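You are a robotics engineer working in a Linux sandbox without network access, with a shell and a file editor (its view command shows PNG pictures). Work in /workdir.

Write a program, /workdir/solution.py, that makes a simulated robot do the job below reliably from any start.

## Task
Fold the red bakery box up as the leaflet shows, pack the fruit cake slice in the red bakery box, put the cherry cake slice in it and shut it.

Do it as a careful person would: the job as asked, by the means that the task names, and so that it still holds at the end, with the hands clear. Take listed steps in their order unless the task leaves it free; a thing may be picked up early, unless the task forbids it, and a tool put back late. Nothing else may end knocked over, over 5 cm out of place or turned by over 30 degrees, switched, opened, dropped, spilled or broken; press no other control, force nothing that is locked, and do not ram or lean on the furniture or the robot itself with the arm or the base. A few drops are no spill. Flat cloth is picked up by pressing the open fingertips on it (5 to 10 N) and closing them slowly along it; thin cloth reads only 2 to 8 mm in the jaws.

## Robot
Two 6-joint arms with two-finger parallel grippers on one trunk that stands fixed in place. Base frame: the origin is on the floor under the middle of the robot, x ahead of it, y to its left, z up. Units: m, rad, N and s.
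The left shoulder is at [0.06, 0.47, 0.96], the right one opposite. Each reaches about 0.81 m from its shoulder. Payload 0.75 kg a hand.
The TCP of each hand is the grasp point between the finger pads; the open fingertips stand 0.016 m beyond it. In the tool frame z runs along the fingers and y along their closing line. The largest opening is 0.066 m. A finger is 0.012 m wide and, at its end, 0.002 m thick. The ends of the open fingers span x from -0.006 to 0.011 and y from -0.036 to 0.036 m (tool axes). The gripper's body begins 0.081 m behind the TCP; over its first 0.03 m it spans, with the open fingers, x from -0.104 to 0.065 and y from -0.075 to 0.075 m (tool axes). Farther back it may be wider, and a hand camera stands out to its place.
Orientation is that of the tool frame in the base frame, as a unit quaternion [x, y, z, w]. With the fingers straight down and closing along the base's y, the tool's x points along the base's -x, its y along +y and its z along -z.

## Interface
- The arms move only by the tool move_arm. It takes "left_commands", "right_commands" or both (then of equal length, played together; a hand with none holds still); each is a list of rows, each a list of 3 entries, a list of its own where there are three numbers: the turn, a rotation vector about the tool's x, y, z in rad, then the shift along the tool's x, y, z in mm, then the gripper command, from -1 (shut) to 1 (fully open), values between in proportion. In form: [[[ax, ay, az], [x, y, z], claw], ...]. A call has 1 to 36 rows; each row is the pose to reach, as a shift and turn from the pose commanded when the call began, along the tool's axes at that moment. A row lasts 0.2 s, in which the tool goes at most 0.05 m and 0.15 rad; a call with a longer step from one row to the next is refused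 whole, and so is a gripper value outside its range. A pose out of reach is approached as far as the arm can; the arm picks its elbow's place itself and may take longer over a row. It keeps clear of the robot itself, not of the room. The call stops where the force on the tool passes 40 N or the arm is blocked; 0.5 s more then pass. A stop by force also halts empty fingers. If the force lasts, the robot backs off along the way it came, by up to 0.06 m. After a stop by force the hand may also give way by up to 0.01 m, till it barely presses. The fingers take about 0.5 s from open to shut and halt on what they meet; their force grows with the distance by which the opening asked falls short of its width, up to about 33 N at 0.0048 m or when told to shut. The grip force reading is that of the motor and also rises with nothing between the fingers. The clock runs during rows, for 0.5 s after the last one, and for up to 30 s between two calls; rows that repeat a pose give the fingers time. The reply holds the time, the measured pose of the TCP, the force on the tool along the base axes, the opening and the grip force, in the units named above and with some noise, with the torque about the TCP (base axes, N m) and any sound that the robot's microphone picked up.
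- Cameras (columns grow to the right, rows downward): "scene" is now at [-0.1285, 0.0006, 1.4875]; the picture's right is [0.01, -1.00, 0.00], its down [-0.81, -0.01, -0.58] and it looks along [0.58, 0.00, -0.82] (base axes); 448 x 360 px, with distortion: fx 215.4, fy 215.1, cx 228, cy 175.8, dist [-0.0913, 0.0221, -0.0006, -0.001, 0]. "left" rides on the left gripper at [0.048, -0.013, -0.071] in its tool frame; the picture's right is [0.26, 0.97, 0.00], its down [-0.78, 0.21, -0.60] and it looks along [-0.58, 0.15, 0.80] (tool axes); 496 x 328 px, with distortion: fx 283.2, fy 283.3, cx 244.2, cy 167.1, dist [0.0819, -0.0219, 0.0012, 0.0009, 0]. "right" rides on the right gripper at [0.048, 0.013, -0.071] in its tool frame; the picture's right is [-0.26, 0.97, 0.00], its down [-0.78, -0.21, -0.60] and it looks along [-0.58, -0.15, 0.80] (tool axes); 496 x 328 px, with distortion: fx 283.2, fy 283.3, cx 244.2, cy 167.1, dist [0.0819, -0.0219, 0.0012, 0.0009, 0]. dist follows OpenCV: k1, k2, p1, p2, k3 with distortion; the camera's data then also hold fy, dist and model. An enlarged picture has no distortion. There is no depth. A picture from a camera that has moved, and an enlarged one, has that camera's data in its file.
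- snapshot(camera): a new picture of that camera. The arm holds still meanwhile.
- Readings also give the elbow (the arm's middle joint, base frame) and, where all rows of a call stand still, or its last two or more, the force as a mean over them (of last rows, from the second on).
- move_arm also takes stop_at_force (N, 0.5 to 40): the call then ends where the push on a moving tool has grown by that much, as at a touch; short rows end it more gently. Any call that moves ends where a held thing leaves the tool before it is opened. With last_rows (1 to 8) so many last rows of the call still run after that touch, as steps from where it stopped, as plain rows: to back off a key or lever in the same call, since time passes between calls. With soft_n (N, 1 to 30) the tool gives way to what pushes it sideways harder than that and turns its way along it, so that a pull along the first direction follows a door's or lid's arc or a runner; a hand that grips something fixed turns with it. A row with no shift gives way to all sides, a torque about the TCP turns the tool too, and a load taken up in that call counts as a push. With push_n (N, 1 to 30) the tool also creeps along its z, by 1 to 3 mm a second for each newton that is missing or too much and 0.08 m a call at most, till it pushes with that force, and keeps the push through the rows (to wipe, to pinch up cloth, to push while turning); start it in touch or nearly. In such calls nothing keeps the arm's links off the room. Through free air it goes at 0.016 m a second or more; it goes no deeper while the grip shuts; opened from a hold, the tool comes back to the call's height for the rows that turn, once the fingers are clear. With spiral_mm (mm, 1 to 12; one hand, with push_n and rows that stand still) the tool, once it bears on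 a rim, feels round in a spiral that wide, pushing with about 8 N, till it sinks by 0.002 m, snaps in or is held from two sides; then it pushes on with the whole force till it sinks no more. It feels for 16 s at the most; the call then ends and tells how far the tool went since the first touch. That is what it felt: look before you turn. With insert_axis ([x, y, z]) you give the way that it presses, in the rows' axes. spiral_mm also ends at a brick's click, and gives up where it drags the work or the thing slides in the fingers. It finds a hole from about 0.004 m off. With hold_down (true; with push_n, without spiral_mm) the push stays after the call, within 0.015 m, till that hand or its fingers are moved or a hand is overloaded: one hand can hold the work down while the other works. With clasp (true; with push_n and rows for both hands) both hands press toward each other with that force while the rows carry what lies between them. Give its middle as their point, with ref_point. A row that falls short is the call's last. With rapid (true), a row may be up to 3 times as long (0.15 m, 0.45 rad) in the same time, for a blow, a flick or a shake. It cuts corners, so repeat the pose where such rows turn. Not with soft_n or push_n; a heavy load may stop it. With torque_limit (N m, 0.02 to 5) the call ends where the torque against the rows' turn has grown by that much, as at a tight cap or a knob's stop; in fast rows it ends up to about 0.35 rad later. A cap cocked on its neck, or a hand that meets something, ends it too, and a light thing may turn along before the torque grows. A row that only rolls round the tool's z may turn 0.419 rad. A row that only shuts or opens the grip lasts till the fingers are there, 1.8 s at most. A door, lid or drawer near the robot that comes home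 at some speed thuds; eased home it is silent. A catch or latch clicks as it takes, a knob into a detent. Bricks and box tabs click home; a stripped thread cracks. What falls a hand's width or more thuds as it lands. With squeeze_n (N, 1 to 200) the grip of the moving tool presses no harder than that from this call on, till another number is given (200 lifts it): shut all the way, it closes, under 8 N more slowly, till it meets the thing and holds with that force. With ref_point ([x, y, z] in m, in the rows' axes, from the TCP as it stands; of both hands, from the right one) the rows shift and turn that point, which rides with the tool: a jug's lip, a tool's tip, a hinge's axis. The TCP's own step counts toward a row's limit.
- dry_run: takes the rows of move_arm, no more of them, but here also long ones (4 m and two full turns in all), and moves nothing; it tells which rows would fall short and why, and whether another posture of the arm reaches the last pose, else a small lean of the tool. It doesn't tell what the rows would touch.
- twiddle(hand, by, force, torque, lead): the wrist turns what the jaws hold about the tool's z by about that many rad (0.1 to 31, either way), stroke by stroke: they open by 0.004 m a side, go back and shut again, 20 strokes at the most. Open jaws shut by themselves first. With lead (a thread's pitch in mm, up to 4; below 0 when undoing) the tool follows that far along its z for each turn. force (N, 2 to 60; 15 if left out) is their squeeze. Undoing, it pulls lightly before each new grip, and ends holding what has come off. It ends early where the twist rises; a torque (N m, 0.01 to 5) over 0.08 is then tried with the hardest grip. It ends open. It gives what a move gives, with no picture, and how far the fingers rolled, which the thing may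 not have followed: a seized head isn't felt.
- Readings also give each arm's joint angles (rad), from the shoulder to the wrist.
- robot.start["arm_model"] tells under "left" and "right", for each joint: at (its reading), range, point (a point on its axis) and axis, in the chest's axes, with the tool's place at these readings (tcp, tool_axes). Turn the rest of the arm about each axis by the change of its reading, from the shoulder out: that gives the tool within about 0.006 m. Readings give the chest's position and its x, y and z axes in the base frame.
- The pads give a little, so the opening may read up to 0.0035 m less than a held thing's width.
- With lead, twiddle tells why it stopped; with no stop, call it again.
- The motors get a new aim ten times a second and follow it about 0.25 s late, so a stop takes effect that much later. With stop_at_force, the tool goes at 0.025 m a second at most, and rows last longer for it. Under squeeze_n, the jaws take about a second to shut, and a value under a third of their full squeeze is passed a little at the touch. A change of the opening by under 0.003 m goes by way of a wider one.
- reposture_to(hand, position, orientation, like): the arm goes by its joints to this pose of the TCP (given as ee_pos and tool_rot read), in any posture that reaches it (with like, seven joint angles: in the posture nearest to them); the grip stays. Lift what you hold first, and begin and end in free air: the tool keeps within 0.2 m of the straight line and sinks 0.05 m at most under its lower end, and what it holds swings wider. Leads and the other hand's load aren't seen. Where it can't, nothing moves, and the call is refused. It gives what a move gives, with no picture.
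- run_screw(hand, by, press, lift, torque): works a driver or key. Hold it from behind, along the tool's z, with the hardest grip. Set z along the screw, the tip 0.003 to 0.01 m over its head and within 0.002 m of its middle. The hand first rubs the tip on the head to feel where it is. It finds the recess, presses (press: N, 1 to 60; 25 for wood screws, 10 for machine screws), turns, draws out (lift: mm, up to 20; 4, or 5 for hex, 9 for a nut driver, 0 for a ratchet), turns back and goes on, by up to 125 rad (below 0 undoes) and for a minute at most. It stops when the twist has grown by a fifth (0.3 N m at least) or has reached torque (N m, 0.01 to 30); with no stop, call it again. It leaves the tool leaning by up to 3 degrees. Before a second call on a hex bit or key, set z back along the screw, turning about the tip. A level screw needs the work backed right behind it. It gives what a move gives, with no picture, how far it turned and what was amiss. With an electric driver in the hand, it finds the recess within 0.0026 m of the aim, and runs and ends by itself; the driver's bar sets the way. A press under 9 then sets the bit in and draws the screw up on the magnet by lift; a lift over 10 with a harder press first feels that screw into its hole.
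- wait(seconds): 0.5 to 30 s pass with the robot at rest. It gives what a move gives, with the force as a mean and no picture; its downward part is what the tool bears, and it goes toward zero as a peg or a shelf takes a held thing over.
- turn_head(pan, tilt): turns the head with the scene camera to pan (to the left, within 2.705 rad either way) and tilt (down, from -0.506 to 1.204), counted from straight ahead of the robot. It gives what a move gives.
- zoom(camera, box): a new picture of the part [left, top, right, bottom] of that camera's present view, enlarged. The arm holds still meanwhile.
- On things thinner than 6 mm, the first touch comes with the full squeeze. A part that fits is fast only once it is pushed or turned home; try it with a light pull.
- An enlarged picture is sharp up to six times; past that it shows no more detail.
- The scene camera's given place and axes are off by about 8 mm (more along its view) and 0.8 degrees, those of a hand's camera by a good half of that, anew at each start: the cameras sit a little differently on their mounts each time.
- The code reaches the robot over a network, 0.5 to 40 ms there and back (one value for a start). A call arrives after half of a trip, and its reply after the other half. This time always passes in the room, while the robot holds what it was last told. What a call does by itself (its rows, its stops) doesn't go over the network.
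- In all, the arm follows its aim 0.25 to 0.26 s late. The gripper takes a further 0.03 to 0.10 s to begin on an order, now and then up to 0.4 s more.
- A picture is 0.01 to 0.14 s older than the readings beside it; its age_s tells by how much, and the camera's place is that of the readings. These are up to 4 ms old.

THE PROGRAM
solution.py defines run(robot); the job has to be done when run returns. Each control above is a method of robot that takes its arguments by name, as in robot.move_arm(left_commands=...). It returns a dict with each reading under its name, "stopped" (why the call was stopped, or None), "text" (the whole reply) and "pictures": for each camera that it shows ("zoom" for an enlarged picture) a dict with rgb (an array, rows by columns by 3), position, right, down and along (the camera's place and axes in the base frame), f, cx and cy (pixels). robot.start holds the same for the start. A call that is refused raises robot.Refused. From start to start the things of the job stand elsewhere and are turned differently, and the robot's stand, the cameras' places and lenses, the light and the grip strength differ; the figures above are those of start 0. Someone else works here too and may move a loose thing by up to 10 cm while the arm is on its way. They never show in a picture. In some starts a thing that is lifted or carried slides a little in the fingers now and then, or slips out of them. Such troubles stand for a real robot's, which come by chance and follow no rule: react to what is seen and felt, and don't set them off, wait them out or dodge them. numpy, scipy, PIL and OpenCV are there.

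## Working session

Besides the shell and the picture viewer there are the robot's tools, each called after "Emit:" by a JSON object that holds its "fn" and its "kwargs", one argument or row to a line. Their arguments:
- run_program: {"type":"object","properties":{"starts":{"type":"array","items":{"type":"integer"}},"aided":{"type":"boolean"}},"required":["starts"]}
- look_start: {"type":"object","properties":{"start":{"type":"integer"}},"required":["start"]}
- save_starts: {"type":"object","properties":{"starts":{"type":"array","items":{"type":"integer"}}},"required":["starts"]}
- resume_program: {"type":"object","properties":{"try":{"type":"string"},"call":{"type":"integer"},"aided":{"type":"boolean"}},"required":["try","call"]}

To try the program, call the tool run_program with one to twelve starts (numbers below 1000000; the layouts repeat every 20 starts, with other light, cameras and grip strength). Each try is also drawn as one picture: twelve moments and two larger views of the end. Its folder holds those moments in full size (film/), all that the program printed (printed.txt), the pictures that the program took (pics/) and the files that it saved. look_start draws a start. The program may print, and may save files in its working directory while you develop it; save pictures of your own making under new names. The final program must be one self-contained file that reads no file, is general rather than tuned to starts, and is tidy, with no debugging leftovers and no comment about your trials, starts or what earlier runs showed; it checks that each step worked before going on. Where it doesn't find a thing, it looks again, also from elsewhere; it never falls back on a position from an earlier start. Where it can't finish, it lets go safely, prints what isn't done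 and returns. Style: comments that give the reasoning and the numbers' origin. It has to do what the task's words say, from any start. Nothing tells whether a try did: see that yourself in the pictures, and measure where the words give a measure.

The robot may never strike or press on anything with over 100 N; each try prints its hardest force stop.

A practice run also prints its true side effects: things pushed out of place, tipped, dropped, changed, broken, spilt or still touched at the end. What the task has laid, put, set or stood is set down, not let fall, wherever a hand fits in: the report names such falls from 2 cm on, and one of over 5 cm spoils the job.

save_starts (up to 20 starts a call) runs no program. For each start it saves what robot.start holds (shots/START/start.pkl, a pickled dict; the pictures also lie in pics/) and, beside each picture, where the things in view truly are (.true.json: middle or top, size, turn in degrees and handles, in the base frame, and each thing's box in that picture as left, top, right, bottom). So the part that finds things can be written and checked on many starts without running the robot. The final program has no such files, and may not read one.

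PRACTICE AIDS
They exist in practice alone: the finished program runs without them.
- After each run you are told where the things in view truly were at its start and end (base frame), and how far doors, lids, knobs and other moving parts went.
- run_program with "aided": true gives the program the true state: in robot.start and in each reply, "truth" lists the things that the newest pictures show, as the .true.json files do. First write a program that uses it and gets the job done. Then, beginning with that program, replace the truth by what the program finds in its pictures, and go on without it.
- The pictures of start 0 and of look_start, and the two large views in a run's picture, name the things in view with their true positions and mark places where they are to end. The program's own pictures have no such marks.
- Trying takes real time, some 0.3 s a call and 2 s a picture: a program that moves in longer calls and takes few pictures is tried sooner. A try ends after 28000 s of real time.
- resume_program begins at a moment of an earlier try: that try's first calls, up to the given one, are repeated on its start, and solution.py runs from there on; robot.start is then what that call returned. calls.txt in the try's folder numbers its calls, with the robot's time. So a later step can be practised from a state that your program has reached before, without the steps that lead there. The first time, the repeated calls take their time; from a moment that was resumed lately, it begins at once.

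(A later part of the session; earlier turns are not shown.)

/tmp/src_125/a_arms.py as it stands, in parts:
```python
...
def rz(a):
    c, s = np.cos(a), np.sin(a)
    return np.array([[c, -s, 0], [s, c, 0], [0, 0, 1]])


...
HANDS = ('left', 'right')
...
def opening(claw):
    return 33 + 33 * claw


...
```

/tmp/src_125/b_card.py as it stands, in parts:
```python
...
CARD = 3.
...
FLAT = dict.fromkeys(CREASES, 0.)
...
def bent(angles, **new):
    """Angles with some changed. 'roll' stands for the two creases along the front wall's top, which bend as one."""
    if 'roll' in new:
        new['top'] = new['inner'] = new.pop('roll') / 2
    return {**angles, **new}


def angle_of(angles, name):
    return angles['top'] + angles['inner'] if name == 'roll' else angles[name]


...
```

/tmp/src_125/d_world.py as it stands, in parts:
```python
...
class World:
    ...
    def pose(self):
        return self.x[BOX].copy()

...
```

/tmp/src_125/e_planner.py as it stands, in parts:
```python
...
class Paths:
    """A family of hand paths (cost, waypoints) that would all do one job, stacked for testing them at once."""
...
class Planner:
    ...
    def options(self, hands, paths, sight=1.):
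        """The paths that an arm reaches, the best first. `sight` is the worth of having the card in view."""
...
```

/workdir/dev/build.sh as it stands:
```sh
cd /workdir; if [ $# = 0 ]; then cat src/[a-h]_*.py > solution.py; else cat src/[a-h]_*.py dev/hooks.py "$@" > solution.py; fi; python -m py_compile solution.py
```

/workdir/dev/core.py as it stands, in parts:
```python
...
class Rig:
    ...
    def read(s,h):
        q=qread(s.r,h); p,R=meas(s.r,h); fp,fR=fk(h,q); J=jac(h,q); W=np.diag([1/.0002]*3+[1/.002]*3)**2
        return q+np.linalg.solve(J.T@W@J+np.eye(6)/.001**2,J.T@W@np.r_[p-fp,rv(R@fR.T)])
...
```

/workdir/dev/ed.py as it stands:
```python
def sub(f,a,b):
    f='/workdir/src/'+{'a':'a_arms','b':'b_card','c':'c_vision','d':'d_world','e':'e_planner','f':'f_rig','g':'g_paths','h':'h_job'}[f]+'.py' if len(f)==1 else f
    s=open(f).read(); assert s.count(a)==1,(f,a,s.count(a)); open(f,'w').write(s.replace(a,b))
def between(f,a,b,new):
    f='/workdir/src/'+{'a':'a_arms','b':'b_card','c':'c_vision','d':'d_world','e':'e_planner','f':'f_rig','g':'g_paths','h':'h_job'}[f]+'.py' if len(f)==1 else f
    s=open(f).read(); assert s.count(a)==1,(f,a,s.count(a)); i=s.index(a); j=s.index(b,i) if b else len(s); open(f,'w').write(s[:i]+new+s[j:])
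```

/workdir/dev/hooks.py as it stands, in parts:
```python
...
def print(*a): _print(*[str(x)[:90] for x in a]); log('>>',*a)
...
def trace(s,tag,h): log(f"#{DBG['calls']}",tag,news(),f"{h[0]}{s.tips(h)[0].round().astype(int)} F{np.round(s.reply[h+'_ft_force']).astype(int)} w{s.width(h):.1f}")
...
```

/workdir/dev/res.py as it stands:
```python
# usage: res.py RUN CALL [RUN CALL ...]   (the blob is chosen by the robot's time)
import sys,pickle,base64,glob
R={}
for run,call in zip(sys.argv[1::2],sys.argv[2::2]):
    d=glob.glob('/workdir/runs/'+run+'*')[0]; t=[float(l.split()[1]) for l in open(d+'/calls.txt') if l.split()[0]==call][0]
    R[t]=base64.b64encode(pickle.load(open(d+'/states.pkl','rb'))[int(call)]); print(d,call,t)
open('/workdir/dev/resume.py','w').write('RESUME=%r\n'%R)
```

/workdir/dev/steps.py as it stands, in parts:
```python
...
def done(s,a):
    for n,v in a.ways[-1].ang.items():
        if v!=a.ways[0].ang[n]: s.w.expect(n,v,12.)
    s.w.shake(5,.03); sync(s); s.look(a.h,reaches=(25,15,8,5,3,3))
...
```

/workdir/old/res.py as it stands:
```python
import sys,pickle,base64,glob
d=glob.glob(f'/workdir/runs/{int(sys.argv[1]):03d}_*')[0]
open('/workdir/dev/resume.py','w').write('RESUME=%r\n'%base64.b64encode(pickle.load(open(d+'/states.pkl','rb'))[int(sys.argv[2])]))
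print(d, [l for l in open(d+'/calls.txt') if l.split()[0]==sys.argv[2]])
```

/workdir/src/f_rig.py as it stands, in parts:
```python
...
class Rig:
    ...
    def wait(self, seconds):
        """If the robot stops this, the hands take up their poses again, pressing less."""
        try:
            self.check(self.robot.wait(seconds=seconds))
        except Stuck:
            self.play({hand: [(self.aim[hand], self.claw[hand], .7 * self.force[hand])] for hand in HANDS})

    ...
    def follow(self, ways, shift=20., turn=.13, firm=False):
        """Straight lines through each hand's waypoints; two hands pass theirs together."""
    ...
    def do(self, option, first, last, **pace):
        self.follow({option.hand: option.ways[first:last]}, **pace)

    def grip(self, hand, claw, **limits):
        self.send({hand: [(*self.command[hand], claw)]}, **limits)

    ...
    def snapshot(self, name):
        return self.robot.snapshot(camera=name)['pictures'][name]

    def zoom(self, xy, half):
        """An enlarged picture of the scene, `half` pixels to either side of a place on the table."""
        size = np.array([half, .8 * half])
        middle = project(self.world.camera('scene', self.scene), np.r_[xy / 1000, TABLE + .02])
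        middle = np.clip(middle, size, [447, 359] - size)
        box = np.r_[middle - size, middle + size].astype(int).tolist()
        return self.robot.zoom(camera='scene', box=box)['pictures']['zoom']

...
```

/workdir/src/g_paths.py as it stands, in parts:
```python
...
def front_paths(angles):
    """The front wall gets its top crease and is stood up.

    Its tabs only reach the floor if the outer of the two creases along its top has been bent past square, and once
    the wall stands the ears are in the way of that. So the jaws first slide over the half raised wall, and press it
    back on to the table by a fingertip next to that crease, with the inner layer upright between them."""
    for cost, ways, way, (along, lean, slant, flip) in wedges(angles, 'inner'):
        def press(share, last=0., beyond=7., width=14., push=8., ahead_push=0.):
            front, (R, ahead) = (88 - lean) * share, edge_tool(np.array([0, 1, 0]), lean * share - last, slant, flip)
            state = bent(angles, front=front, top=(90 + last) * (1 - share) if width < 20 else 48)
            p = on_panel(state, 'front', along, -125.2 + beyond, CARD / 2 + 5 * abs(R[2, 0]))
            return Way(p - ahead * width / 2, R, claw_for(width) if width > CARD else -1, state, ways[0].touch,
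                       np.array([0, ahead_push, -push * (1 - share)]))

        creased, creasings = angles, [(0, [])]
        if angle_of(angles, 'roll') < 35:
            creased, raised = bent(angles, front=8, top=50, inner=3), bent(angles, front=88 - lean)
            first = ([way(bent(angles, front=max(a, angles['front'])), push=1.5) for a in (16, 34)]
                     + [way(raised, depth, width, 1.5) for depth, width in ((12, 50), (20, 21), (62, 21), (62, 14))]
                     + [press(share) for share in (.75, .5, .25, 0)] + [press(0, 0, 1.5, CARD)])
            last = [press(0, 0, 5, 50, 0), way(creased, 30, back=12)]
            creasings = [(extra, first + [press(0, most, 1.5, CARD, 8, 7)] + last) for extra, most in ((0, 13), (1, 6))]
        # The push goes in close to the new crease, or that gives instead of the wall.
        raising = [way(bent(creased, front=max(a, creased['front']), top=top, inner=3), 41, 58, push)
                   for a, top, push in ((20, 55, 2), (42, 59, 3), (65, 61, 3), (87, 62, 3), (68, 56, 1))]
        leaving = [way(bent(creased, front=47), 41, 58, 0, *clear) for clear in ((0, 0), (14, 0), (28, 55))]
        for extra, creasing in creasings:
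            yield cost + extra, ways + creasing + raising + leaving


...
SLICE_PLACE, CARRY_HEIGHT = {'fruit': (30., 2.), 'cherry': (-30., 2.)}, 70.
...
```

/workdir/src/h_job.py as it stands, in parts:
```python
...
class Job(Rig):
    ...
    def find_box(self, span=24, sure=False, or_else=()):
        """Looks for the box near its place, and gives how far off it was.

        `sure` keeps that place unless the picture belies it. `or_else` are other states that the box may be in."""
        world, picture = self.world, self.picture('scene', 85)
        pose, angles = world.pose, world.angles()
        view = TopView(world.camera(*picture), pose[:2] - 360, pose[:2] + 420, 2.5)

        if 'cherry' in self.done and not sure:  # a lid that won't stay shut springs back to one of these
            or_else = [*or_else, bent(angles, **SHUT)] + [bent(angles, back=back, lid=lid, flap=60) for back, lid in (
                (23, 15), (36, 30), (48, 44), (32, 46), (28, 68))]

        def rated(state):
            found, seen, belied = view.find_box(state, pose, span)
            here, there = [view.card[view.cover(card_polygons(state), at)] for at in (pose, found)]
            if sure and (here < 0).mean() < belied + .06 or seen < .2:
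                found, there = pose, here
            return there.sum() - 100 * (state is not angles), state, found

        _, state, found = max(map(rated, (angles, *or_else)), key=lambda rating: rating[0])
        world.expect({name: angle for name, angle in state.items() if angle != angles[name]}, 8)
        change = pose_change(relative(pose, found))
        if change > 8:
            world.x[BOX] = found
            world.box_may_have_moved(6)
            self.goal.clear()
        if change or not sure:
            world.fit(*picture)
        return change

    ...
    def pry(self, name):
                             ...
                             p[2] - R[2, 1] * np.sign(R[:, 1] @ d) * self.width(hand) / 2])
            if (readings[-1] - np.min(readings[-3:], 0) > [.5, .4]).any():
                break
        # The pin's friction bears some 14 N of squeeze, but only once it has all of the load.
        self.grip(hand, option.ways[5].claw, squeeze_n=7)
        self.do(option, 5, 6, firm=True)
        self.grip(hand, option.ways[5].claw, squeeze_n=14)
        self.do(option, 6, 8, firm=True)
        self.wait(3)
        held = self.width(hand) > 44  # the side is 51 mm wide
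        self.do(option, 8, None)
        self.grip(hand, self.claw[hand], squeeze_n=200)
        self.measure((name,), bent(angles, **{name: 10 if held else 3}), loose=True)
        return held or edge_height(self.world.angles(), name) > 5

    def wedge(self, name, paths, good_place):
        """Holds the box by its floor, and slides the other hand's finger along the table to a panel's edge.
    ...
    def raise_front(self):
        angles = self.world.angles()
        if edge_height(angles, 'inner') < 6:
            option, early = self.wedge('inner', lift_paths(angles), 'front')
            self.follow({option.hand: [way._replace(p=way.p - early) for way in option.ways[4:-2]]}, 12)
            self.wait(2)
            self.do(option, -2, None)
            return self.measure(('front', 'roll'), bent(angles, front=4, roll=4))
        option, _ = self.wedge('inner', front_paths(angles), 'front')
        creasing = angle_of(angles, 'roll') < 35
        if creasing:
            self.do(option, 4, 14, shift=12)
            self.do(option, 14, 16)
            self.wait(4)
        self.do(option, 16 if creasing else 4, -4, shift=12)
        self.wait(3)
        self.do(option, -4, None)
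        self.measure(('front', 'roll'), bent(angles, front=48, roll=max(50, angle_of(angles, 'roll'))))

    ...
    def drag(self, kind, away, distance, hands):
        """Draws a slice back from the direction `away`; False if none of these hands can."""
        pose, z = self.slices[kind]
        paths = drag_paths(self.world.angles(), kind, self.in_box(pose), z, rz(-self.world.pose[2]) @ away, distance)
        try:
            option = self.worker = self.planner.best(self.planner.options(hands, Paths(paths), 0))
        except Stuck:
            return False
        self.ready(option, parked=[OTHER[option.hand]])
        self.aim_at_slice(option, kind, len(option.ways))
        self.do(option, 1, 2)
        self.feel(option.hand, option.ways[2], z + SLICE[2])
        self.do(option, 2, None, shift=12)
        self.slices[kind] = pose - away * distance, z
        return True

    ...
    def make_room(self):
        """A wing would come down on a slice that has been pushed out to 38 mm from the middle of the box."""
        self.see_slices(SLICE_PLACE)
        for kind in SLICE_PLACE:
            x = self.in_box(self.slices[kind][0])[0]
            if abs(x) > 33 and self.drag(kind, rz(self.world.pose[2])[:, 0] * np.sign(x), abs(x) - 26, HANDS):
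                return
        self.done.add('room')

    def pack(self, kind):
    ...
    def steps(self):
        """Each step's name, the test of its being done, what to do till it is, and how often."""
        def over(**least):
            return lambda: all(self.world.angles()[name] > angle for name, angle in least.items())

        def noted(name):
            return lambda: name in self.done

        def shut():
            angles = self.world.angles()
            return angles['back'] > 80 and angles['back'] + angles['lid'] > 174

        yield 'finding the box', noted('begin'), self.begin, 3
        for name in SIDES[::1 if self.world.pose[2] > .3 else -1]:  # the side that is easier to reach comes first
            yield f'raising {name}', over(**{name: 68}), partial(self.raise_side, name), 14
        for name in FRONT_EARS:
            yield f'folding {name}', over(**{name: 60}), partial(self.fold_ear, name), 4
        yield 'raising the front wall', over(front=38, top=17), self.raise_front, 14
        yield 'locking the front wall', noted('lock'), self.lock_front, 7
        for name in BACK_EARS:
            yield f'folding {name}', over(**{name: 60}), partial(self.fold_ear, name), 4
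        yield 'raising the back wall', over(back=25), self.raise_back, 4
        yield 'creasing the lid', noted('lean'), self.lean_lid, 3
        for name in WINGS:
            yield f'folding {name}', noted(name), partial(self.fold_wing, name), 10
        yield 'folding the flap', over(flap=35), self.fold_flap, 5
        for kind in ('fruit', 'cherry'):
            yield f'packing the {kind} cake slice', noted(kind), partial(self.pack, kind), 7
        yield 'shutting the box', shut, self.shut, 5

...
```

Emit:
{"fn": "resume_program", "kwargs": {
  "try": "runs/125_start2014",
  "call": 560,
  "aided": true
}}

```text
start 2014: the program ran to its end; ended at 750 s after 18 calls; force stops 1, the hardest at 40 N; side effects: none; picture: runs/126_start2014/film.png
truly, at the start (base frame, m): red bakery box middle [0.427, 0.15, 0.741], turned 67.0 degrees; fruit cake slice middle [0.538, -0.122, 0.76], turned -38.0 degrees; red bakery box inside top [0.425, 0.15, 0.743], turned 67.0 degrees; cherry cake slice middle [0.597, -0.054, 0.76], turned -45.0 degrees; red bakery box left back ear middle [0.295, 0.095, 0.741], turned to 0.0 degrees (shut 90.0, open 0.0); red bakery box left lid wing middle [0.209, 0.144, 0.741], turned to 0.0 degrees (shut 90.0, open 0.0); red bakery box back wall middle [0.335, 0.189, 0.741], turned to -0.0 degrees (shut 90.0, open 0.0); red bakery box lid middle [0.248, 0.226, 0.741], turned to 0.0 degrees (shut 90.0, open 0.0); red bakery box left side middle [0.386, 0.056, 0.741], turned to -0.0 degrees (shut 90.0, open 0.0); red bakery box left front ear middle [0.478, 0.017, 0.741], turned to -0.0 degrees (shut 90.0, open 0.0); red bakery box right back ear middle [0.376, 0.283, 0.741], turned to 0.0 degrees (shut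 90.0, open 0.0); red bakery box right lid wing middle [0.281, 0.312, 0.741], turned to 0.0 degrees (shut 90.0, open 0.0); serving board middle [0.568, -0.088, 0.745], turned -41.0 degrees; red bakery box right side middle [0.467, 0.244, 0.741], turned to -0.0 degrees (shut 90.0, open 0.0); red bakery box front wall middle [0.518, 0.11, 0.741], turned to -0.0 degrees (shut 90.0, open 0.0); red bakery box wall top middle [0.545, 0.099, 0.741], turned to -0.0 degrees (shut 90.0, open 0.0)
truly, at the end (base frame, m): red bakery box middle [0.36, 0.026, 0.741], turned -2.0 degrees; fruit cake slice middle [0.391, 0.03, 0.752], turned 87.0 degrees; red bakery box inside top [0.36, 0.028, 0.743], turned -2.0 degrees; cherry cake slice middle [0.331, 0.032, 0.753], turned 88.0 degrees; red bakery box lid flap middle [0.368, 0.254, 0.869], turned to 56.1 degrees (shut 90.0, open 0.0); red bakery box right lid wing middle [0.434, 0.189, 0.822], turned to 100.1 degrees (shut 90.0, open 0.0); red bakery box left lid wing middle [0.298, 0.194, 0.822], turned to 100.9 degrees (shut 90.0, open 0.0); red bakery box lid middle [0.366, 0.201, 0.805], turned to 13.0 degrees (shut 90.0, open 0.0); red bakery box leaflet middle [0.687, 0.325, 0.873], turned -42.0 degrees; red bakery box back wall middle [0.363, 0.123, 0.752], turned to 24.9 degrees (shut 90.0, open 0.0); red bakery box left back ear middle [0.314, 0.098, 0.768], turned to 90.4 degrees (shut 90.0, open 0.0); red bakery box right back ear middle [0.41, 0.094, 0.767], turned to 91.2 degrees (shut 90.0, open 0.0)
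truly, parts that move: red bakery box left back ear turns from 90 (shut) to 0 (open) degrees: 0 at the start, -5.3 to 157.4 on the way, 90.4 at the end; red bakery box left lid wing turns from 90 (shut) to 0 (open) degrees: 0 at the start, 0 to 172 on the way, 100.9 at the end; red bakery box back wall turns from 90 (shut) to 0 (open) degrees: -0 at the start, -1.2 to 91.2 on the way, 24.9 at the end; red bakery box lid turns from 90 (shut) to 0 (open) degrees: 0 at the start, -0.8 to 36.4 on the way, 13 at the end; red bakery box left side turns from 90 (shut) to 0 (open) degrees: -0 at the start, -0 to 137.2 on the way, 88.9 at the end; red bakery box left front ear turns from 90 (shut) to 0 (open) degrees: -0 at the start, -5.3 to 135.2 on the way, 89.6 at the end; red bakery box right back ear turns from 90 (shut) to 0 (open) degrees: 0 at the start, -13.9 to 158.8 on the way, 91.2 at the end; red bakery box right lid wing turns from 90 (shut) to 0 (open) degrees: 0 at the start, 0 to 167.9 on the way, 100.1 at the end
```

```bash
cd /workdir; cut -c1-250 runs/126_start2014/log.txt; for r in 2010 2019 2014; do grep -B3 -A3 "force on the tool passed" runs/125_start$r/log.txt | cut -c1-190 | head -8; done
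```

```text
#563 cherry [332.  35. -92.] 3.0 sideR=91 sideL=89 feR=90 feL=90 beR=91 beL=90 front=90 top=86 inner=94 back=25 lid=13 wingR=100 wingL=101 flap=56 <r 360 26 z1 -2 t0> <f 399 28 z12 87 t0> <c 331 32 z13 88 t0>
#564 fruit [399.  32. -93.] 3.0 
room set()  <f 391 30 z12 87 t0> l0.4/g27/az-0t10[41,-2,24]
#576 cherry [331.  34. -92.] 3.0 
#577 fruit [391.  34. -92.] 3.0 
room {'room'}  l0.4/g27/az-0t10[41,-2,24]
END 696 748.9 {'zoom': (6, 3), 'snapshot': (5, 3), 'move_arm': (7, 10)} 
#194 wait front=10 top=33 inner=18 r[   1 -137   79] F[-1 -5 -6] w50.9
#198 t241 measured front 1(0) top 7(12) inner 7(4) [379.  95.   4.] front=0 top=12 inner=4
#198 plan r2.6/g8/az90t40[-50,-169,21] l0.7/g28/az-120t12[0,30,4] 157s
!! 217 stopped in row 16 (right hand): the force on the tool passed its limit at 40 N (the readings are from after th
restate left 12 0.021
restate right 49 0.708
>> raising the front wall: stopped in row 16 (right hand): the force on the tool passed its limit at 40 N
#225 t298 measured sideR 79(79) front 1(23) top 8(15) [383. 106.   4.] front=23 top=15 <r 384 101 z1 4 t0>
#218 wait front=10 top=28 inner=22 r[   1 -139   76] F[ 0 -5 -6] w50.0
#222 t253 measured front 1(0) top 7(9) inner 7(6) [378. 100.   4.] front=0 top=9 inner=6
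#222 plan r2.4/g9/az90t40[-50,-169,21] l0.7/g34/az-90t12[0,30,4] 65s
!! 241 stopped in row 16 (right hand): the force on the tool passed its limit at 40 N (the readings are from after th
restate left 12 0.023
restate right 50 0.738
>> raising the front wall: stopped in row 16 (right hand): the force on the tool passed its limit at 40 N
#249 t309 measured sideR 76(77) front 0(26) [382. 108.   3.] sideR=77 front=26 <r 377 113 z1 3 t0>
#196 t233 measured front 9(10) top 0(0) inner 1(0) [372.  97.   5.] front=10 top=0 inner=0
#196 plan r2.0/g12/az90t40[0,-169,25] l0.7/g23/az-150t12[0,30,4] 141s
#217 wait front=-0 top=92 inner=5 r[   0 -126    4] F[ -9 -26  14] w2.1
!! 218 stopped in row 2 (right hand): the force on the tool passed its limit at 40 N (the readings are from after the
restate left 11 0.013
restate right 98 0.81
>> raising the front wall: stopped in row 2 (right hand): the force on the tool passed its limit at 40 N
#226 t296 measured sideR 81(82) top 0(51) [373.  98.   5.] front=9 top=51
```

```bash
cd /workdir; cat > /tmp/e8.py <<'EOF'
exec(open('/workdir/dev/ed.py').read())
sub('h','''            if abs(x) > 33 and self.drag(kind, rz(self.world.pose[2])[:, 0] * np.sign(x), abs(x) - 26, HANDS):
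                return
        self.done.add('room')
''','''            if abs(x) > 33 + 2 * len(self.planner.failed):  # the less margin is asked, the more drags it has taken
                if self.drag(kind, rz(self.world.pose[2])[:, 0] * np.sign(x), abs(x) - 26, HANDS):
                    return
        for kind in SLICE_PLACE:
            del self.planner.blocks[kind]
        self.done.add('room')
''')
sub('h',"if 'cherry' in self.done and not sure:","if 'room' in self.done and not sure:")
sub('h','''        yield 'shutting the box',''','''        yield 'leaving room for the wings', noted('room'), self.make_room, 5
        yield 'shutting the box',''')
sub('h',"self.planner.options(hands, Paths(paths), 0)","self.planner.options(hands, paths, 0)")
EOF
python /tmp/e8.py; cat > dev/e_cr.py <<'EOF'
LIMIT=3000
def test(s):
    angles=s.world.angles()
    option,_=s.wedge('inner',front_paths(angles),'front'); h=option.hand
    for i in range(4,14):
        try: s.do(option,i,i+1,shift=12)
        finally:
            cv2.imwrite(f"s_{i}.jpg",s.snapshot(h)['rgb'][...,::-1]); cv2.imwrite(f"z_{i}.jpg",s.zoom(s.world.pose[:2]+[0,-90],40)['rgb'][...,::-1]); trace(s,f'w{i}{option.ways[i].p.round().astype(int)}',h)
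EOF
python dev/res.py 125_start2019 222;  sh dev/build.sh dev/resume.py dev/e_cr.py
```

```text
/workdir/runs/125_start2019 222 253.1
```

Emit:
{"fn": "resume_program", "kwargs": {
  "try": "runs/125_start2019",
  "call": 222,
  "aided": true
}}

```text
start 2019: the program ran to its end; ended at 309 s after 48 calls; force stops 0; side effects: sb box is still touched; sb box front is still touched; sb box inner is still touched; picture: runs/127_start2019/film.png
truly, at the start (base frame, m): red bakery box middle [0.437, 0.033, 0.741], turned -15.0 degrees; fruit cake slice middle [0.436, -0.326, 0.76], turned -80.0 degrees; red bakery box inside top [0.438, 0.035, 0.743], turned -15.0 degrees; cherry cake slice middle [0.526, -0.316, 0.76], turned -87.0 degrees; serving board middle [0.481, -0.321, 0.745], turned -83.0 degrees; red bakery box left side middle [0.338, 0.06, 0.741], turned to -0.0 degrees (shut 90.0, open 0.0); red bakery box left front ear middle [0.312, -0.037, 0.741], turned to -0.0 degrees (shut 90.0, open 0.0); red bakery box left back ear middle [0.365, 0.156, 0.741], turned to 0.0 degrees (shut 90.0, open 0.0); red bakery box front wall middle [0.411, -0.063, 0.741], turned to -0.0 degrees (shut 90.0, open 0.0); red bakery box wall top middle [0.403, -0.091, 0.741], turned to -0.0 degrees (shut 90.0, open 0.0); red bakery box back wall middle [0.463, 0.13, 0.741], turned to -0.0 degrees (shut 90.0, open 0.0); red bakery box inner wall middle [0.396, -0.118, 0.741], turned to 0.0 degrees (shut 90.0, open 0.0); red bakery box left lid wing middle [0.4, 0.248, 0.741], turned to 0.0 degrees (shut 90.0, open 0.0); red bakery box right side middle [0.536, 0.006, 0.741], turned to -0.0 degrees (shut 90.0, open 0.0); red bakery box lid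 middle [0.488, 0.221, 0.741], turned to 0.0 degrees (shut 90.0, open 0.0); red bakery box right front ear middle [0.509, -0.09, 0.741], turned to -0.0 degrees (shut 90.0, open 0.0)
truly, at the end (base frame, m): red bakery box middle [0.377, 0.103, 0.741], turned 4.0 degrees; fruit cake slice middle [0.436, -0.326, 0.76], turned -80.0 degrees; red bakery box inside top [0.377, 0.104, 0.743], turned 4.0 degrees; red bakery box left front ear middle [0.33, 0.025, 0.772], turned to 81.7 degrees (shut 90.0, open 0.0); red bakery box wall top middle [0.385, -0.024, 0.745], turned to 65.3 degrees (shut 90.0, open 0.0); red bakery box inner wall middle [0.385, -0.028, 0.773], turned to 17.6 degrees (shut 90.0, open 0.0); red bakery box front wall middle [0.383, 0.003, 0.741], turned to -0.0 degrees (shut 90.0, open 0.0); red bakery box back wall middle [0.371, 0.202, 0.742], turned to 0.2 degrees (shut 90.0, open 0.0); red bakery box left side middle [0.297, 0.098, 0.767], turned to 80.1 degrees (shut 90.0, open 0.0); red bakery box right side middle [0.459, 0.108, 0.767], turned to 77.8 degrees (shut 90.0, open 0.0); red bakery box left back ear middle [0.29, 0.197, 0.766], turned to -0.6 degrees (shut 90.0, open 0.0); red bakery box right back ear middle [0.453, 0.207, 0.766], turned to -1.2 degrees (shut 90.0, open 0.0); red bakery box right front ear middle [0.436, 0.029, 0.772], turned to 76.8 degrees (shut 90.0, open 0.0); red bakery box lid middle [0.365, 0.296, 0.742], turned to -0.2 degrees (shut 90.0, open 0.0); red bakery box left lid wing middle [0.274, 0.294, 0.742], turned to 0.1 degrees (shut 90.0, open 0.0); red bakery box right lid wing middle [0.456, 0.305, 0.742], turned to 0.1 degrees (shut 90.0, open 0.0)
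truly, parts that move: red bakery box left side turns from 90 (shut) to 0 (open) degrees: -0 at the start, -0 to 137.3 on the way, 80.1 at the end; red bakery box left front ear turns from 90 (shut) to 0 (open) degrees: -0 at the start, -5.6 to 139.2 on the way, 81.7 at the end; red bakery box left back ear turns from 90 (shut) to 0 (open) degrees: 0 at the start, -5.5 to 0.5 on the way, -0.6 at the end; red bakery box front wall turns from 90 (shut) to 0 (open) degrees: -0 at the start, -0 to 44 on the way, -0 at the end; red bakery box wall top turns from 90 (shut) to 0 (open) degrees: -0 at the start, -0.1 to 65.3 on the way, 65.3 at the end; red bakery box back wall turns from 90 (shut) to 0 (open) degrees: -0 at the start, -0 to 0.5 on the way, 0.2 at the end; red bakery box inner wall turns from 90 (shut) to 0 (open) degrees: 0 at the start, 0 to 21.8 on the way, 17.6 at the end; red bakery box left lid wing turns from 90 (shut) to 0 (open) degrees: 0 at the start, 0 to 0.1 on the way, 0.1 at the end
```

```bash
cd /workdir; cut -c1-220 runs/127_start2019/log.txt
```

```text
#222 plan r2.4/g9/az90t40[-50,-169,21] l0.7/g34/az-90t12[0,30,4] 36s
#243 w4[ -50 -146   49] sideR=79 sideL=80 feR=76 feL=82 front=8 top=16 inner=11 <r 377 103 z1 4 t0> <f 436 -326 z20 -80 t0> <c 526 -316 z20 -87 t0> r[ -52 -145   46] F[-3 -4 -8] w50.0
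#246 w5[ -50 -129   77] front=24 top=21 inner=15 r[ -52 -128   74] F[ -1  -3 -11] w49.6
#249 w6[ -50 -112   93] front=38 r[ -51 -111   90] F[ -2  -3 -10] w49.6
#252 w7[ -50 -119   77] front=42 r[ -49 -117   76] F[3 1 5] w20.8
#255 w8[ -50 -100   40] top=12 inner=8 r[ -49 -101   38] F[ -8 -14   6] w20.8
#258 w9[ -50 -102   38]  r[ -50 -103   34] F[3 4 2] w14.2
#261 w10[ -50 -115   25] front=29 r[ -51 -117   20] F[-11 -12   4] w14.1
#264 w11[ -50 -120   18] front=22 top=22 inner=16 r[ -51 -120   16] F[ -9 -12   5] w16.7
#267 w12[ -50 -124   11] front=10 top=42 inner=21 r[ -50 -124    9] F[ -9 -13   7] w14.2
#270 w13[ -50 -125    3] front=-0 top=65 inner=18 r[ -50 -125    3] F[-10 -18   9] w14.1
END 319 309.4 {'move_arm': (23, 48), 'zoom': (11, 4), 'snapshot': (14, 7)} 
```

```bash
cd /workdir; cat > /tmp/e9.py <<'EOF'
exec(open('/workdir/dev/ed.py').read())
between('h','''        creasing = angle_of(angles, 'roll') < 35
''','''        self.wait(3)
        self.do(option, -4, None)''','''        if angle_of(angles, 'roll') < 35:
            self.do_singly(option, 4, 16)
            self.wait(4)
            self.do_singly(option, 16, -8)
        self.do(option, -8, -4, shift=12)
''')
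sub('g',"last = [press(0, 0, 5, 50, 0), way(creased, 30, back=12)]","last = [press(0, 0, 1.5, CARD, 0), press(0, 0, 5, 50, 0), way(creased, 30, back=12)]")
sub('f','''    def grip(self, hand, claw, **limits):''','''    def do_singly(self, option, first, last):
        """The jaws are quicker than the arm. A call for each waypoint keeps them from running ahead of it."""
        for way in option.ways[first:last]:
            self.follow({option.hand: [way]}, 12)

    def grip(self, hand, claw, **limits):''')
EOF
python /tmp/e9.py; sed -n '/    def raise_front/,/    def roll_front/p' src/h_job.py; python - <<'EOF'
import glob
exec(''.join(open(f).read() for f in sorted(glob.glob('/workdir/src/[a-h]_*.py'))))
for a in (bent(FLAT,front=8),bent(FLAT,front=8,top=50)):
    w=next(front_paths(a))[1]; print(len(w),[(i,round(x.angles['front']),round(x.angles['top']),round(opening(x.claw))) for i,x in enumerate(w)])
EOF
grep -E "wait.*wing" runs/125_*/log.txt | sed -E 's/runs.125_start2(...).log.txt:#[0-9]+ wait/\1/; s/<[^>]*>//; s/[lr]\[.*\]//; s/(back|lid)=[0-9]+ //g' | grep -v flap | tr -s ' ' | tr '\n' ';'; grep -h -B1 -A1 "force on the tool passed" runs/125_start201[28]/log.txt | cut -c1-170
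```

```text
    def raise_front(self):
        angles = self.world.angles()
        if edge_height(angles, 'inner') < 6:
            option, early = self.wedge('inner', lift_paths(angles), 'front')
            self.follow({option.hand: [way._replace(p=way.p - early) for way in option.ways[4:-2]]}, 12)
            self.wait(2)
            self.do(option, -2, None)
            return self.measure(('front', 'roll'), bent(angles, front=4, roll=4))
        option, _ = self.wedge('inner', front_paths(angles), 'front')
        if angle_of(angles, 'roll') < 35:
            self.do_singly(option, 4, 16)
            self.wait(4)
            self.do_singly(option, 16, -8)
        self.do(option, -8, -4, shift=12)
        self.wait(3)
        self.do(option, -4, None)
        self.measure(('front', 'roll'), bent(angles, front=48, roll=max(50, angle_of(angles, 'roll'))))

    def roll_front(self):
27 [(0, 8, 0, 50), (1, 8, 0, 50), (2, 8, 0, 50), (3, 8, 0, 50), (4, 16, 0, 50), (5, 34, 0, 50), (6, 48, 0, 50), (7, 48, 0, 21), (8, 48, 0, 21), (9, 48, 0, 14), (10, 36, 22, 14), (11, 24, 45, 14), (12, 12, 68, 14), (13, 0, 90, 14), (14, 0, 90, 0), (15, 0, 103, 0), (16, 0, 90, 0), (17, 0, 48, 50), (18, 8, 50, 50), (19, 20, 55, 58), (20, 42, 59, 58), (21, 65, 61, 58), (22, 87, 62, 58), (23, 68, 56, 58), (24, 47, 50, 58), (25, 47, 50, 58), (26, 47, 50, 58)]
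12 [(0, 8, 50, 50), (1, 8, 50, 50), (2, 8, 50, 50), (3, 8, 50, 50), (4, 20, 55, 58), (5, 42, 59, 58), (6, 65, 61, 58), (7, 87, 62, 58), (8, 68, 56, 58), (9, 47, 50, 58), (10, 47, 50, 58), (11, 47, 50, 58)]
001 wingR=172 w4.2;001 wingL=125 w19.3;001 wingL=172 w6.2;003 wingR=172 w3.5;003 wingL=103 w16.5;003 wingL=172 w4.4;005 wingR=108 w13.2;005 wingR=172 w4.4;005 wingL=123 w15.2;005 wingL=172 w5.1;008 wingR=166 w2.7;008 wingL=172 w4.3;010 wingR=172 w4.0;010 wingL=116 w17.8;010 wingL=172 w4.9;012 wingR=172 w4.4;012 wingL=102 w22.2;012 wingL=172 w5.2;014 wingR=131 w15.2;014 wingR=168 w8.2;014 wingL=121 w19.3;014 wingL=172 w5.5;016 wingR=104 w17.3;016 wingR=172 w4.5;016 wingL=112 w19.6;016 wingL=172 w4.8;018 wingR=172 w4.4;018 wingL=119 w20.8;018 wingL=172 w5.4;019 wingR=172 w3.6;019 wingL=172 w3.5;028 wingR=172 w3.9;028 wingL=122 w18.1;028 wingL=172 w6.7;038 wingR=172 w4.2;038 wingL=118 w19.4;038 wingL=172 w5.2;off right [9.208, 0.019]
!! 226 stopped (right hand): the force on the tool passed its limit at 40 N (the readings are from after the stop); t
restate left 10 0.017
--
#204 plan r1.9/g13/az90t40[0,-169,22] l0.7/g25/az-150t12[0,30,4] 93s
!! 233 stopped (right hand): the force on the tool passed its limit at 40 N (the readings are from after the stop); t
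restate left 9 0.011
```

```bash
cd /workdir; sed -n '/== folding wingR/,/== folding wingL/p' runs/125_start2001/log.txt | cut -c1-150 | tail -11; sed -n '/== folding wingR/,/== folding wingL/p' runs/125_start2038/log.txt | cut -c1-150 | tail -11; awk '$1>=386 && $1<=406' runs/125_start2001/calls.txt | tr '\n' ';'
```

```text
== folding wingR #409 t551 real 925
#409 plan l0.2/g22/az-29t47[-101,163,130] r-0.9/g35/az0t0[0,-71,29] 0s
#420 t570 measured back 39(40) lid 17(16) wingL 54(53) [350.  84.   1.] back=40 wingL=53
#420 plan l1.6/g4/az-90t44[-69,169,127] r-0.9/g35/az0t0[0,-71,29] 0s
#437 wait back=34 lid=33 wingL=125 <r 360 82 z1 -4 t0> l[-48 155 137] F[1 3 7] w19.3
#441 t599 measured back 43(45) lid 19(17) wingL 73(73) [359.  83.  -4.] back=45 lid=17 wingL=73
#441 plan l1.4/g4/az-90t38[-66,154,136] r-0.9/g35/az0t0[0,-71,29] 0s
#458 wait lid=25 wingL=172 l[-50 143 142] F[-2  2  4] w6.2
#462 t627 measured back 44(45) lid 18(17) wingL 102(103) [359.  82.  -4.] lid=17 wingL=103
== folding wingL #462 t627 real 1047
== folding wingR #387 t546 real 934
#387 plan l-0.2/g21/az-39t40[-101,164,127] r-0.9/g20/az0t0[-50,-71,29] 0s
#398 t564 measured back 39(42) lid 19(16) wingL 50(52) [358.  93.  12.] back=42 wingL=52
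#398 plan l1.9/g4/az-90t41[-70,165,129] r-0.9/g20/az0t0[-50,-71,29] 0s
#415 wait back=36 lid=31 wingL=118 <r 369 91 z1 7 t0> l[-49 151 138] F[ 2 -2  3] w19.4
#419 t598 measured back 42(45) lid 20(17) wingL 70(70) [367.  89.   8.] back=45 lid=17 wingL=70
#419 plan l1.5/g4/az-90t37[-66,154,135] r-0.9/g20/az0t0[-50,-71,29] 0s
#436 wait lid=28 wingL=172 l[-49 143 141] F[1 0 2] w5.2
#440 t620 measured back 44(45) lid 19(17) wingL 100(100) [367.  89.   8.] lid=17 wingL=100
== folding wingL #440 t620 real 1047
386 525.5 s move_arm;387 525.5 s snapshot;388 526.7 s move_arm;389 526.7 s snapshot;390 527.7 s move_arm;391 529.2 s move_arm;392 529.9 s move_arm;393 531.2 s move_arm;394 532.2 s move_arm;395 533.1 s move_arm;396 534.0 s move_arm;397 534.9 s move_arm;398 536.3 s move_arm;399 537.6 s reposture_to;400 538.9 s reposture_to;401 539.6 s move_arm;402 541.0 s move_arm;403 542.5 s move_arm;404 547.0 s wait;405 547.1 s snapshot;406 550.8 s move_arm;
```

```bash
cd /workdir; sh dev/build.sh; awk 'length>120' solution.py; python -m pyflakes solution.py 2>&1 | head -5; cp -r src /tmp/src_128; cp solution.py /tmp/solution_128.py; grep -c "" solution.py
```

```text
python3.13: No module named pyflakes
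2601
```

Emit:
{"fn": "run_program", "kwargs": {
  "starts": [3000,3002,3004,3006,3007,3009,3011,3013,3015,3017,3014,3019]
}}

```text
start 3000: the program ran to its end; ended at 711 s after 542 calls; force stops 0; side effects: none; picture: runs/128_start3000/film.png
truly, at the start (base frame, m): red bakery box middle [0.351, 0.151, 0.741], turned 32.0 degrees; fruit cake slice middle [0.536, -0.107, 0.76], turned -56.0 degrees; red bakery box inside top [0.35, 0.153, 0.743], turned 32.0 degrees; cherry cake slice middle [0.613, -0.061, 0.76], turned -63.0 degrees; red bakery box right side middle [0.438, 0.205, 0.741], turned to -0.0 degrees (shut 90.0, open 0.0); red bakery box right back ear middle [0.385, 0.289, 0.741], turned to 0.0 degrees (shut 90.0, open 0.0); red bakery box back wall middle [0.298, 0.236, 0.741], turned to -0.0 degrees (shut 90.0, open 0.0); red bakery box right front ear middle [0.49, 0.12, 0.741], turned to -0.0 degrees (shut 90.0, open 0.0); red bakery box front wall middle [0.404, 0.067, 0.741], turned to -0.0 degrees (shut 90.0, open 0.0); red bakery box right lid wing middle [0.324, 0.367, 0.741], turned to 0.0 degrees (shut 90.0, open 0.0); red bakery box wall top middle [0.419, 0.042, 0.741], turned to -0.0 degrees (shut 90.0, open 0.0); red bakery box lid middle [0.248, 0.316, 0.741], turned to 0.0 degrees (shut 90.0, open 0.0); red bakery box left side middle [0.264, 0.097, 0.741], turned to -0.0 degrees (shut 90.0, open 0.0); red bakery box left back ear middle [0.212, 0.182, 0.741], turned to 0.0 degrees (shut 90.0, open 0.0); red bakery box inner wall middle [0.434, 0.018, 0.741], turned to 0.0 degrees (shut 90.0, open 0.0); red bakery box left front ear middle [0.317, 0.013, 0.741], turned to -0.0 degrees (shut 90.0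, open 0.0)
truly, at the end (base frame, m): red bakery box middle [0.362, 0.023, 0.741], turned -2.0 degrees; red bakery box leaflet middle [0.633, 0.433, 0.873], turned -33.0 degrees; red bakery box back wall middle [0.364, 0.098, 0.767], turned to 87.5 degrees (shut 90.0, open 0.0)
truly, parts that move: red bakery box right side turns from 90 (shut) to 0 (open) degrees: -0 at the start, -0 to 140.5 on the way, 89.6 at the end; red bakery box right back ear turns from 90 (shut) to 0 (open) degrees: 0 at the start, -12.3 to 156.7 on the way, 89.9 at the end; red bakery box back wall turns from 90 (shut) to 0 (open) degrees: -0 at the start, -1.2 to 91.2 on the way, 87.5 at the end; red bakery box right front ear turns from 90 (shut) to 0 (open) degrees: -0 at the start, -12.3 to 137 on the way, 89.6 at the end; red bakery box front wall turns from 90 (shut) to 0 (open) degrees: -0 at the start, -0.1 to 90.5 on the way, 89.5 at the end; red bakery box right lid wing turns from 90 (shut) to 0 (open) degrees: 0 at the start, 0 to 172 on the way, 99.4 at the end; red bakery box wall top turns from 90 (shut) to 0 (open) degrees: -0 at the start, -0 to 98.2 on the way, 84.8 at the end; red bakery box lid turns from 90 (shut) to 0 (open) degrees: 0 at the start, -0.5 to 90.6 on the way, 90.6 at the end
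Done: finding the box
Done: raising sideR
Done: raising sideL
Done: folding front earR
Done: folding front earL
Done: raising the front wall
Done: locking the front wall
Done: folding back earR
Done: folding back earL
Done: raising the back wall
Done: creasing the lid
Done: folding wingR
Done: folding wingL
Done: folding the flap
Done: packing the fruit cake slice
Done: packing the cherry cake slice
Done: leaving room for the wings
Done: shutting the box

start 3002: the program ran to its end; ended at 894 s after 654 calls; force stops 1, the hardest at 40 N; side effects: none; picture: runs/128_start3002/film.png
truly, at the start (base frame, m): red bakery box middle [0.352, 0.206, 0.741], turned 58.0 degrees; fruit cake slice middle [0.472, -0.037, 0.76], turned -44.0 degrees; red bakery box inside top [0.351, 0.207, 0.743], turned 58.0 degrees; cherry cake slice middle [0.538, 0.025, 0.76], turned -51.0 degrees; red bakery box leaflet middle [0.59, 0.429, 0.873], turned -39.0 degrees; red bakery box right side middle [0.407, 0.292, 0.741], turned to -0.0 degrees (shut 90.0, open 0.0); red bakery box right front ear middle [0.491, 0.238, 0.741], turned to -0.0 degrees (shut 90.0, open 0.0); red bakery box right back ear middle [0.323, 0.345, 0.741], turned to 0.0 degrees (shut 90.0, open 0.0); red bakery box left front ear middle [0.382, 0.066, 0.741], turned to -0.0 degrees (shut 90.0, open 0.0); serving board middle [0.505, -0.006, 0.745], turned -47.0 degrees; red bakery box left side middle [0.298, 0.119, 0.741], turned to -0.0 degrees (shut 90.0, open 0.0); red bakery box front wall middle [0.437, 0.152, 0.741], turned to -0.0 degrees (shut 90.0, open 0.0); red bakery box back wall middle [0.268, 0.259, 0.741], turned to -0.0 degrees (shut 90.0, open 0.0);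 red bakery box wall top middle [0.461, 0.137, 0.741], turned to -0.0 degrees (shut 90.0, open 0.0); red bakery box right lid wing middle [0.234, 0.388, 0.741], turned to 0.0 degrees (shut 90.0, open 0.0); red bakery box inner wall middle [0.485, 0.122, 0.741], turned to 0.0 degrees (shut 90.0, open 0.0)
truly, at the end (base frame, m): red bakery box middle [0.355, 0.093, 0.741], turned -5.0 degrees; red bakery box leaflet middle [0.59, 0.429, 0.873], turned -39.0 degrees; red bakery box back wall middle [0.361, 0.168, 0.767], turned to 87.5 degrees (shut 90.0, open 0.0); red bakery box lid middle [0.355, 0.101, 0.793], turned to 92.0 degrees (shut 90.0, open 0.0)
truly, parts that move: red bakery box right side turns from 90 (shut) to 0 (open) degrees: -0 at the start, -0 to 139.5 on the way, 90.5 at the end; red bakery box right front ear turns from 90 (shut) to 0 (open) degrees: -0 at the start, -10.1 to 137.1 on the way, 89.6 at the end; red bakery box right back ear turns from 90 (shut) to 0 (open) degrees: 0 at the start, -10.1 to 160.9 on the way, 89.5 at the end; red bakery box left front ear turns from 90 (shut) to 0 (open) degrees: -0 at the start, -11.4 to 137.6 on the way, 89.6 at the end; red bakery box left side turns from 90 (shut) to 0 (open) degrees: -0 at the start, -0 to 140.1 on the way, 89.3 at the end; red bakery box front wall turns from 90 (shut) to 0 (open) degrees: -0 at the start, -0.2 to 90.5 on the way, 89.5 at the end; red bakery box back wall turns from 90 (shut) to 0 (open) degrees: -0 at the start, -1.2 to 91.2 on the way, 87.5 at the end; red bakery box wall top turns from 90 (shut) to 0 (open) degrees: -0 at the start, -0.1 to 97 on the way, 85.2 at the end
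Done: finding the box
Done: raising sideR
Done: raising sideL
Done: folding front earR
Done: folding front earL
raising the front wall: stopped in row 4 (right hand): the force on the tool passed its limit at 40 N
Done: raising the front wall
Done: locking the front wall
Done: folding back earR
Done: folding back earL
Done: raising the back wall
Done: creasing the lid
Done: folding wingR
Done: folding wingL
Done: folding the flap
Done: packing the fruit cake slice
Done: packing the cherry cake slice
Done: leaving room for the wings
Done: shutting the box

start 3004: the program ran to its end; ended at 709 s after 529 calls; force stops 0; side effects: none; picture: runs/128_start3004/film.png
truly, at the start (base frame, m): red bakery box middle [0.422, -0.005, 0.741], turned -5.0 degrees; fruit cake slice middle [0.386, -0.314, 0.76], turned -114.0 degrees; red bakery box inside top [0.422, -0.003, 0.743], turned -5.0 degrees; cherry cake slice middle [0.466, -0.356, 0.76], turned -121.0 degrees; red bakery box left side middle [0.32, 0.004, 0.741], turned to -0.0 degrees (shut 90.0, open 0.0); red bakery box left back ear middle [0.329, 0.103, 0.741], turned to 0.0 degrees (shut 90.0, open 0.0); red bakery box back wall middle [0.431, 0.094, 0.741], turned to -0.0 degrees (shut 90.0, open 0.0); red bakery box left front ear middle [0.312, -0.096, 0.741], turned to -0.0 degrees (shut 90.0, open 0.0); red bakery box front wall middle [0.413, -0.104, 0.741], turned to -0.0 degrees (shut 90.0, open 0.0); red bakery box left lid wing middle [0.349, 0.2, 0.741], turned to 0.0 degrees (shut 90.0, open 0.0); red bakery box lid middle [0.439, 0.189, 0.741], turned to 0.0 degrees (shut 90.0, open 0.0); red bakery box right side middle [0.524, -0.014, 0.741], turned to -0.0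 degrees (shut 90.0, open 0.0); red bakery box right back ear middle [0.533, 0.085, 0.741], turned to 0.0 degrees (shut 90.0, open 0.0); red bakery box wall top middle [0.411, -0.133, 0.741], turned to -0.0 degrees (shut 90.0, open 0.0); red bakery box inner wall middle [0.408, -0.161, 0.741], turned to 0.0 degrees (shut 90.0, open 0.0); red bakery box right front ear middle [0.515, -0.114, 0.741], turned to -0.0 degrees (shut 90.0, open 0.0)
truly, at the end (base frame, m): red bakery box middle [0.364, 0.022, 0.741], turned -2.0 degrees; serving board middle [0.426, -0.335, 0.745], turned -117.0 degrees; red bakery box back wall middle [0.367, 0.097, 0.767], turned to 87.6 degrees (shut 90.0, open 0.0)
truly, parts that move: red bakery box left side turns from 90 (shut) to 0 (open) degrees: -0 at the start, -0 to 139.7 on the way, 89.4 at the end; red bakery box left back ear turns from 90 (shut) to 0 (open) degrees: 0 at the start, -10.4 to 160.8 on the way, 89.8 at the end; red bakery box back wall turns from 90 (shut) to 0 (open) degrees: -0 at the start, -1.1 to 90.5 on the way, 87.6 at the end; red bakery box left front ear turns from 90 (shut) to 0 (open) degrees: -0 at the start, -10.5 to 137.6 on the way, 89.6 at the end; red bakery box front wall turns from 90 (shut) to 0 (open) degrees: -0 at the start, -0.1 to 90.5 on the way, 89.4 at the end; red bakery box left lid wing turns from 90 (shut) to 0 (open) degrees: 0 at the start, 0 to 172 on the way, 99.9 at the end; red bakery box lid turns from 90 (shut) to 0 (open) degrees: 0 at the start, -0.8 to 92.4 on the way, 92.4 at the end; red bakery box right side turns from 90 (shut) to 0 (open) degrees: -0 at the start, -0 to 135.6 on the way, 91 at the end
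Done: finding the box
Done: raising sideL
Done: raising sideR
Done: folding front earR
Done: folding front earL
Done: raising the front wall
Done: locking the front wall
Done: folding back earR
Done: folding back earL
Done: raising the back wall
Done: creasing the lid
Done: folding wingR
Done: folding wingL
Done: folding the flap
Done: packing the fruit cake slice
Done: packing the cherry cake slice
Done: leaving room for the wings
Done: shutting the box

start 3006: the program ran to its end; ended at 657 s after 518 calls; force stops 2, the hardest at 40 N; side effects: none; picture: runs/128_start3006/film.png
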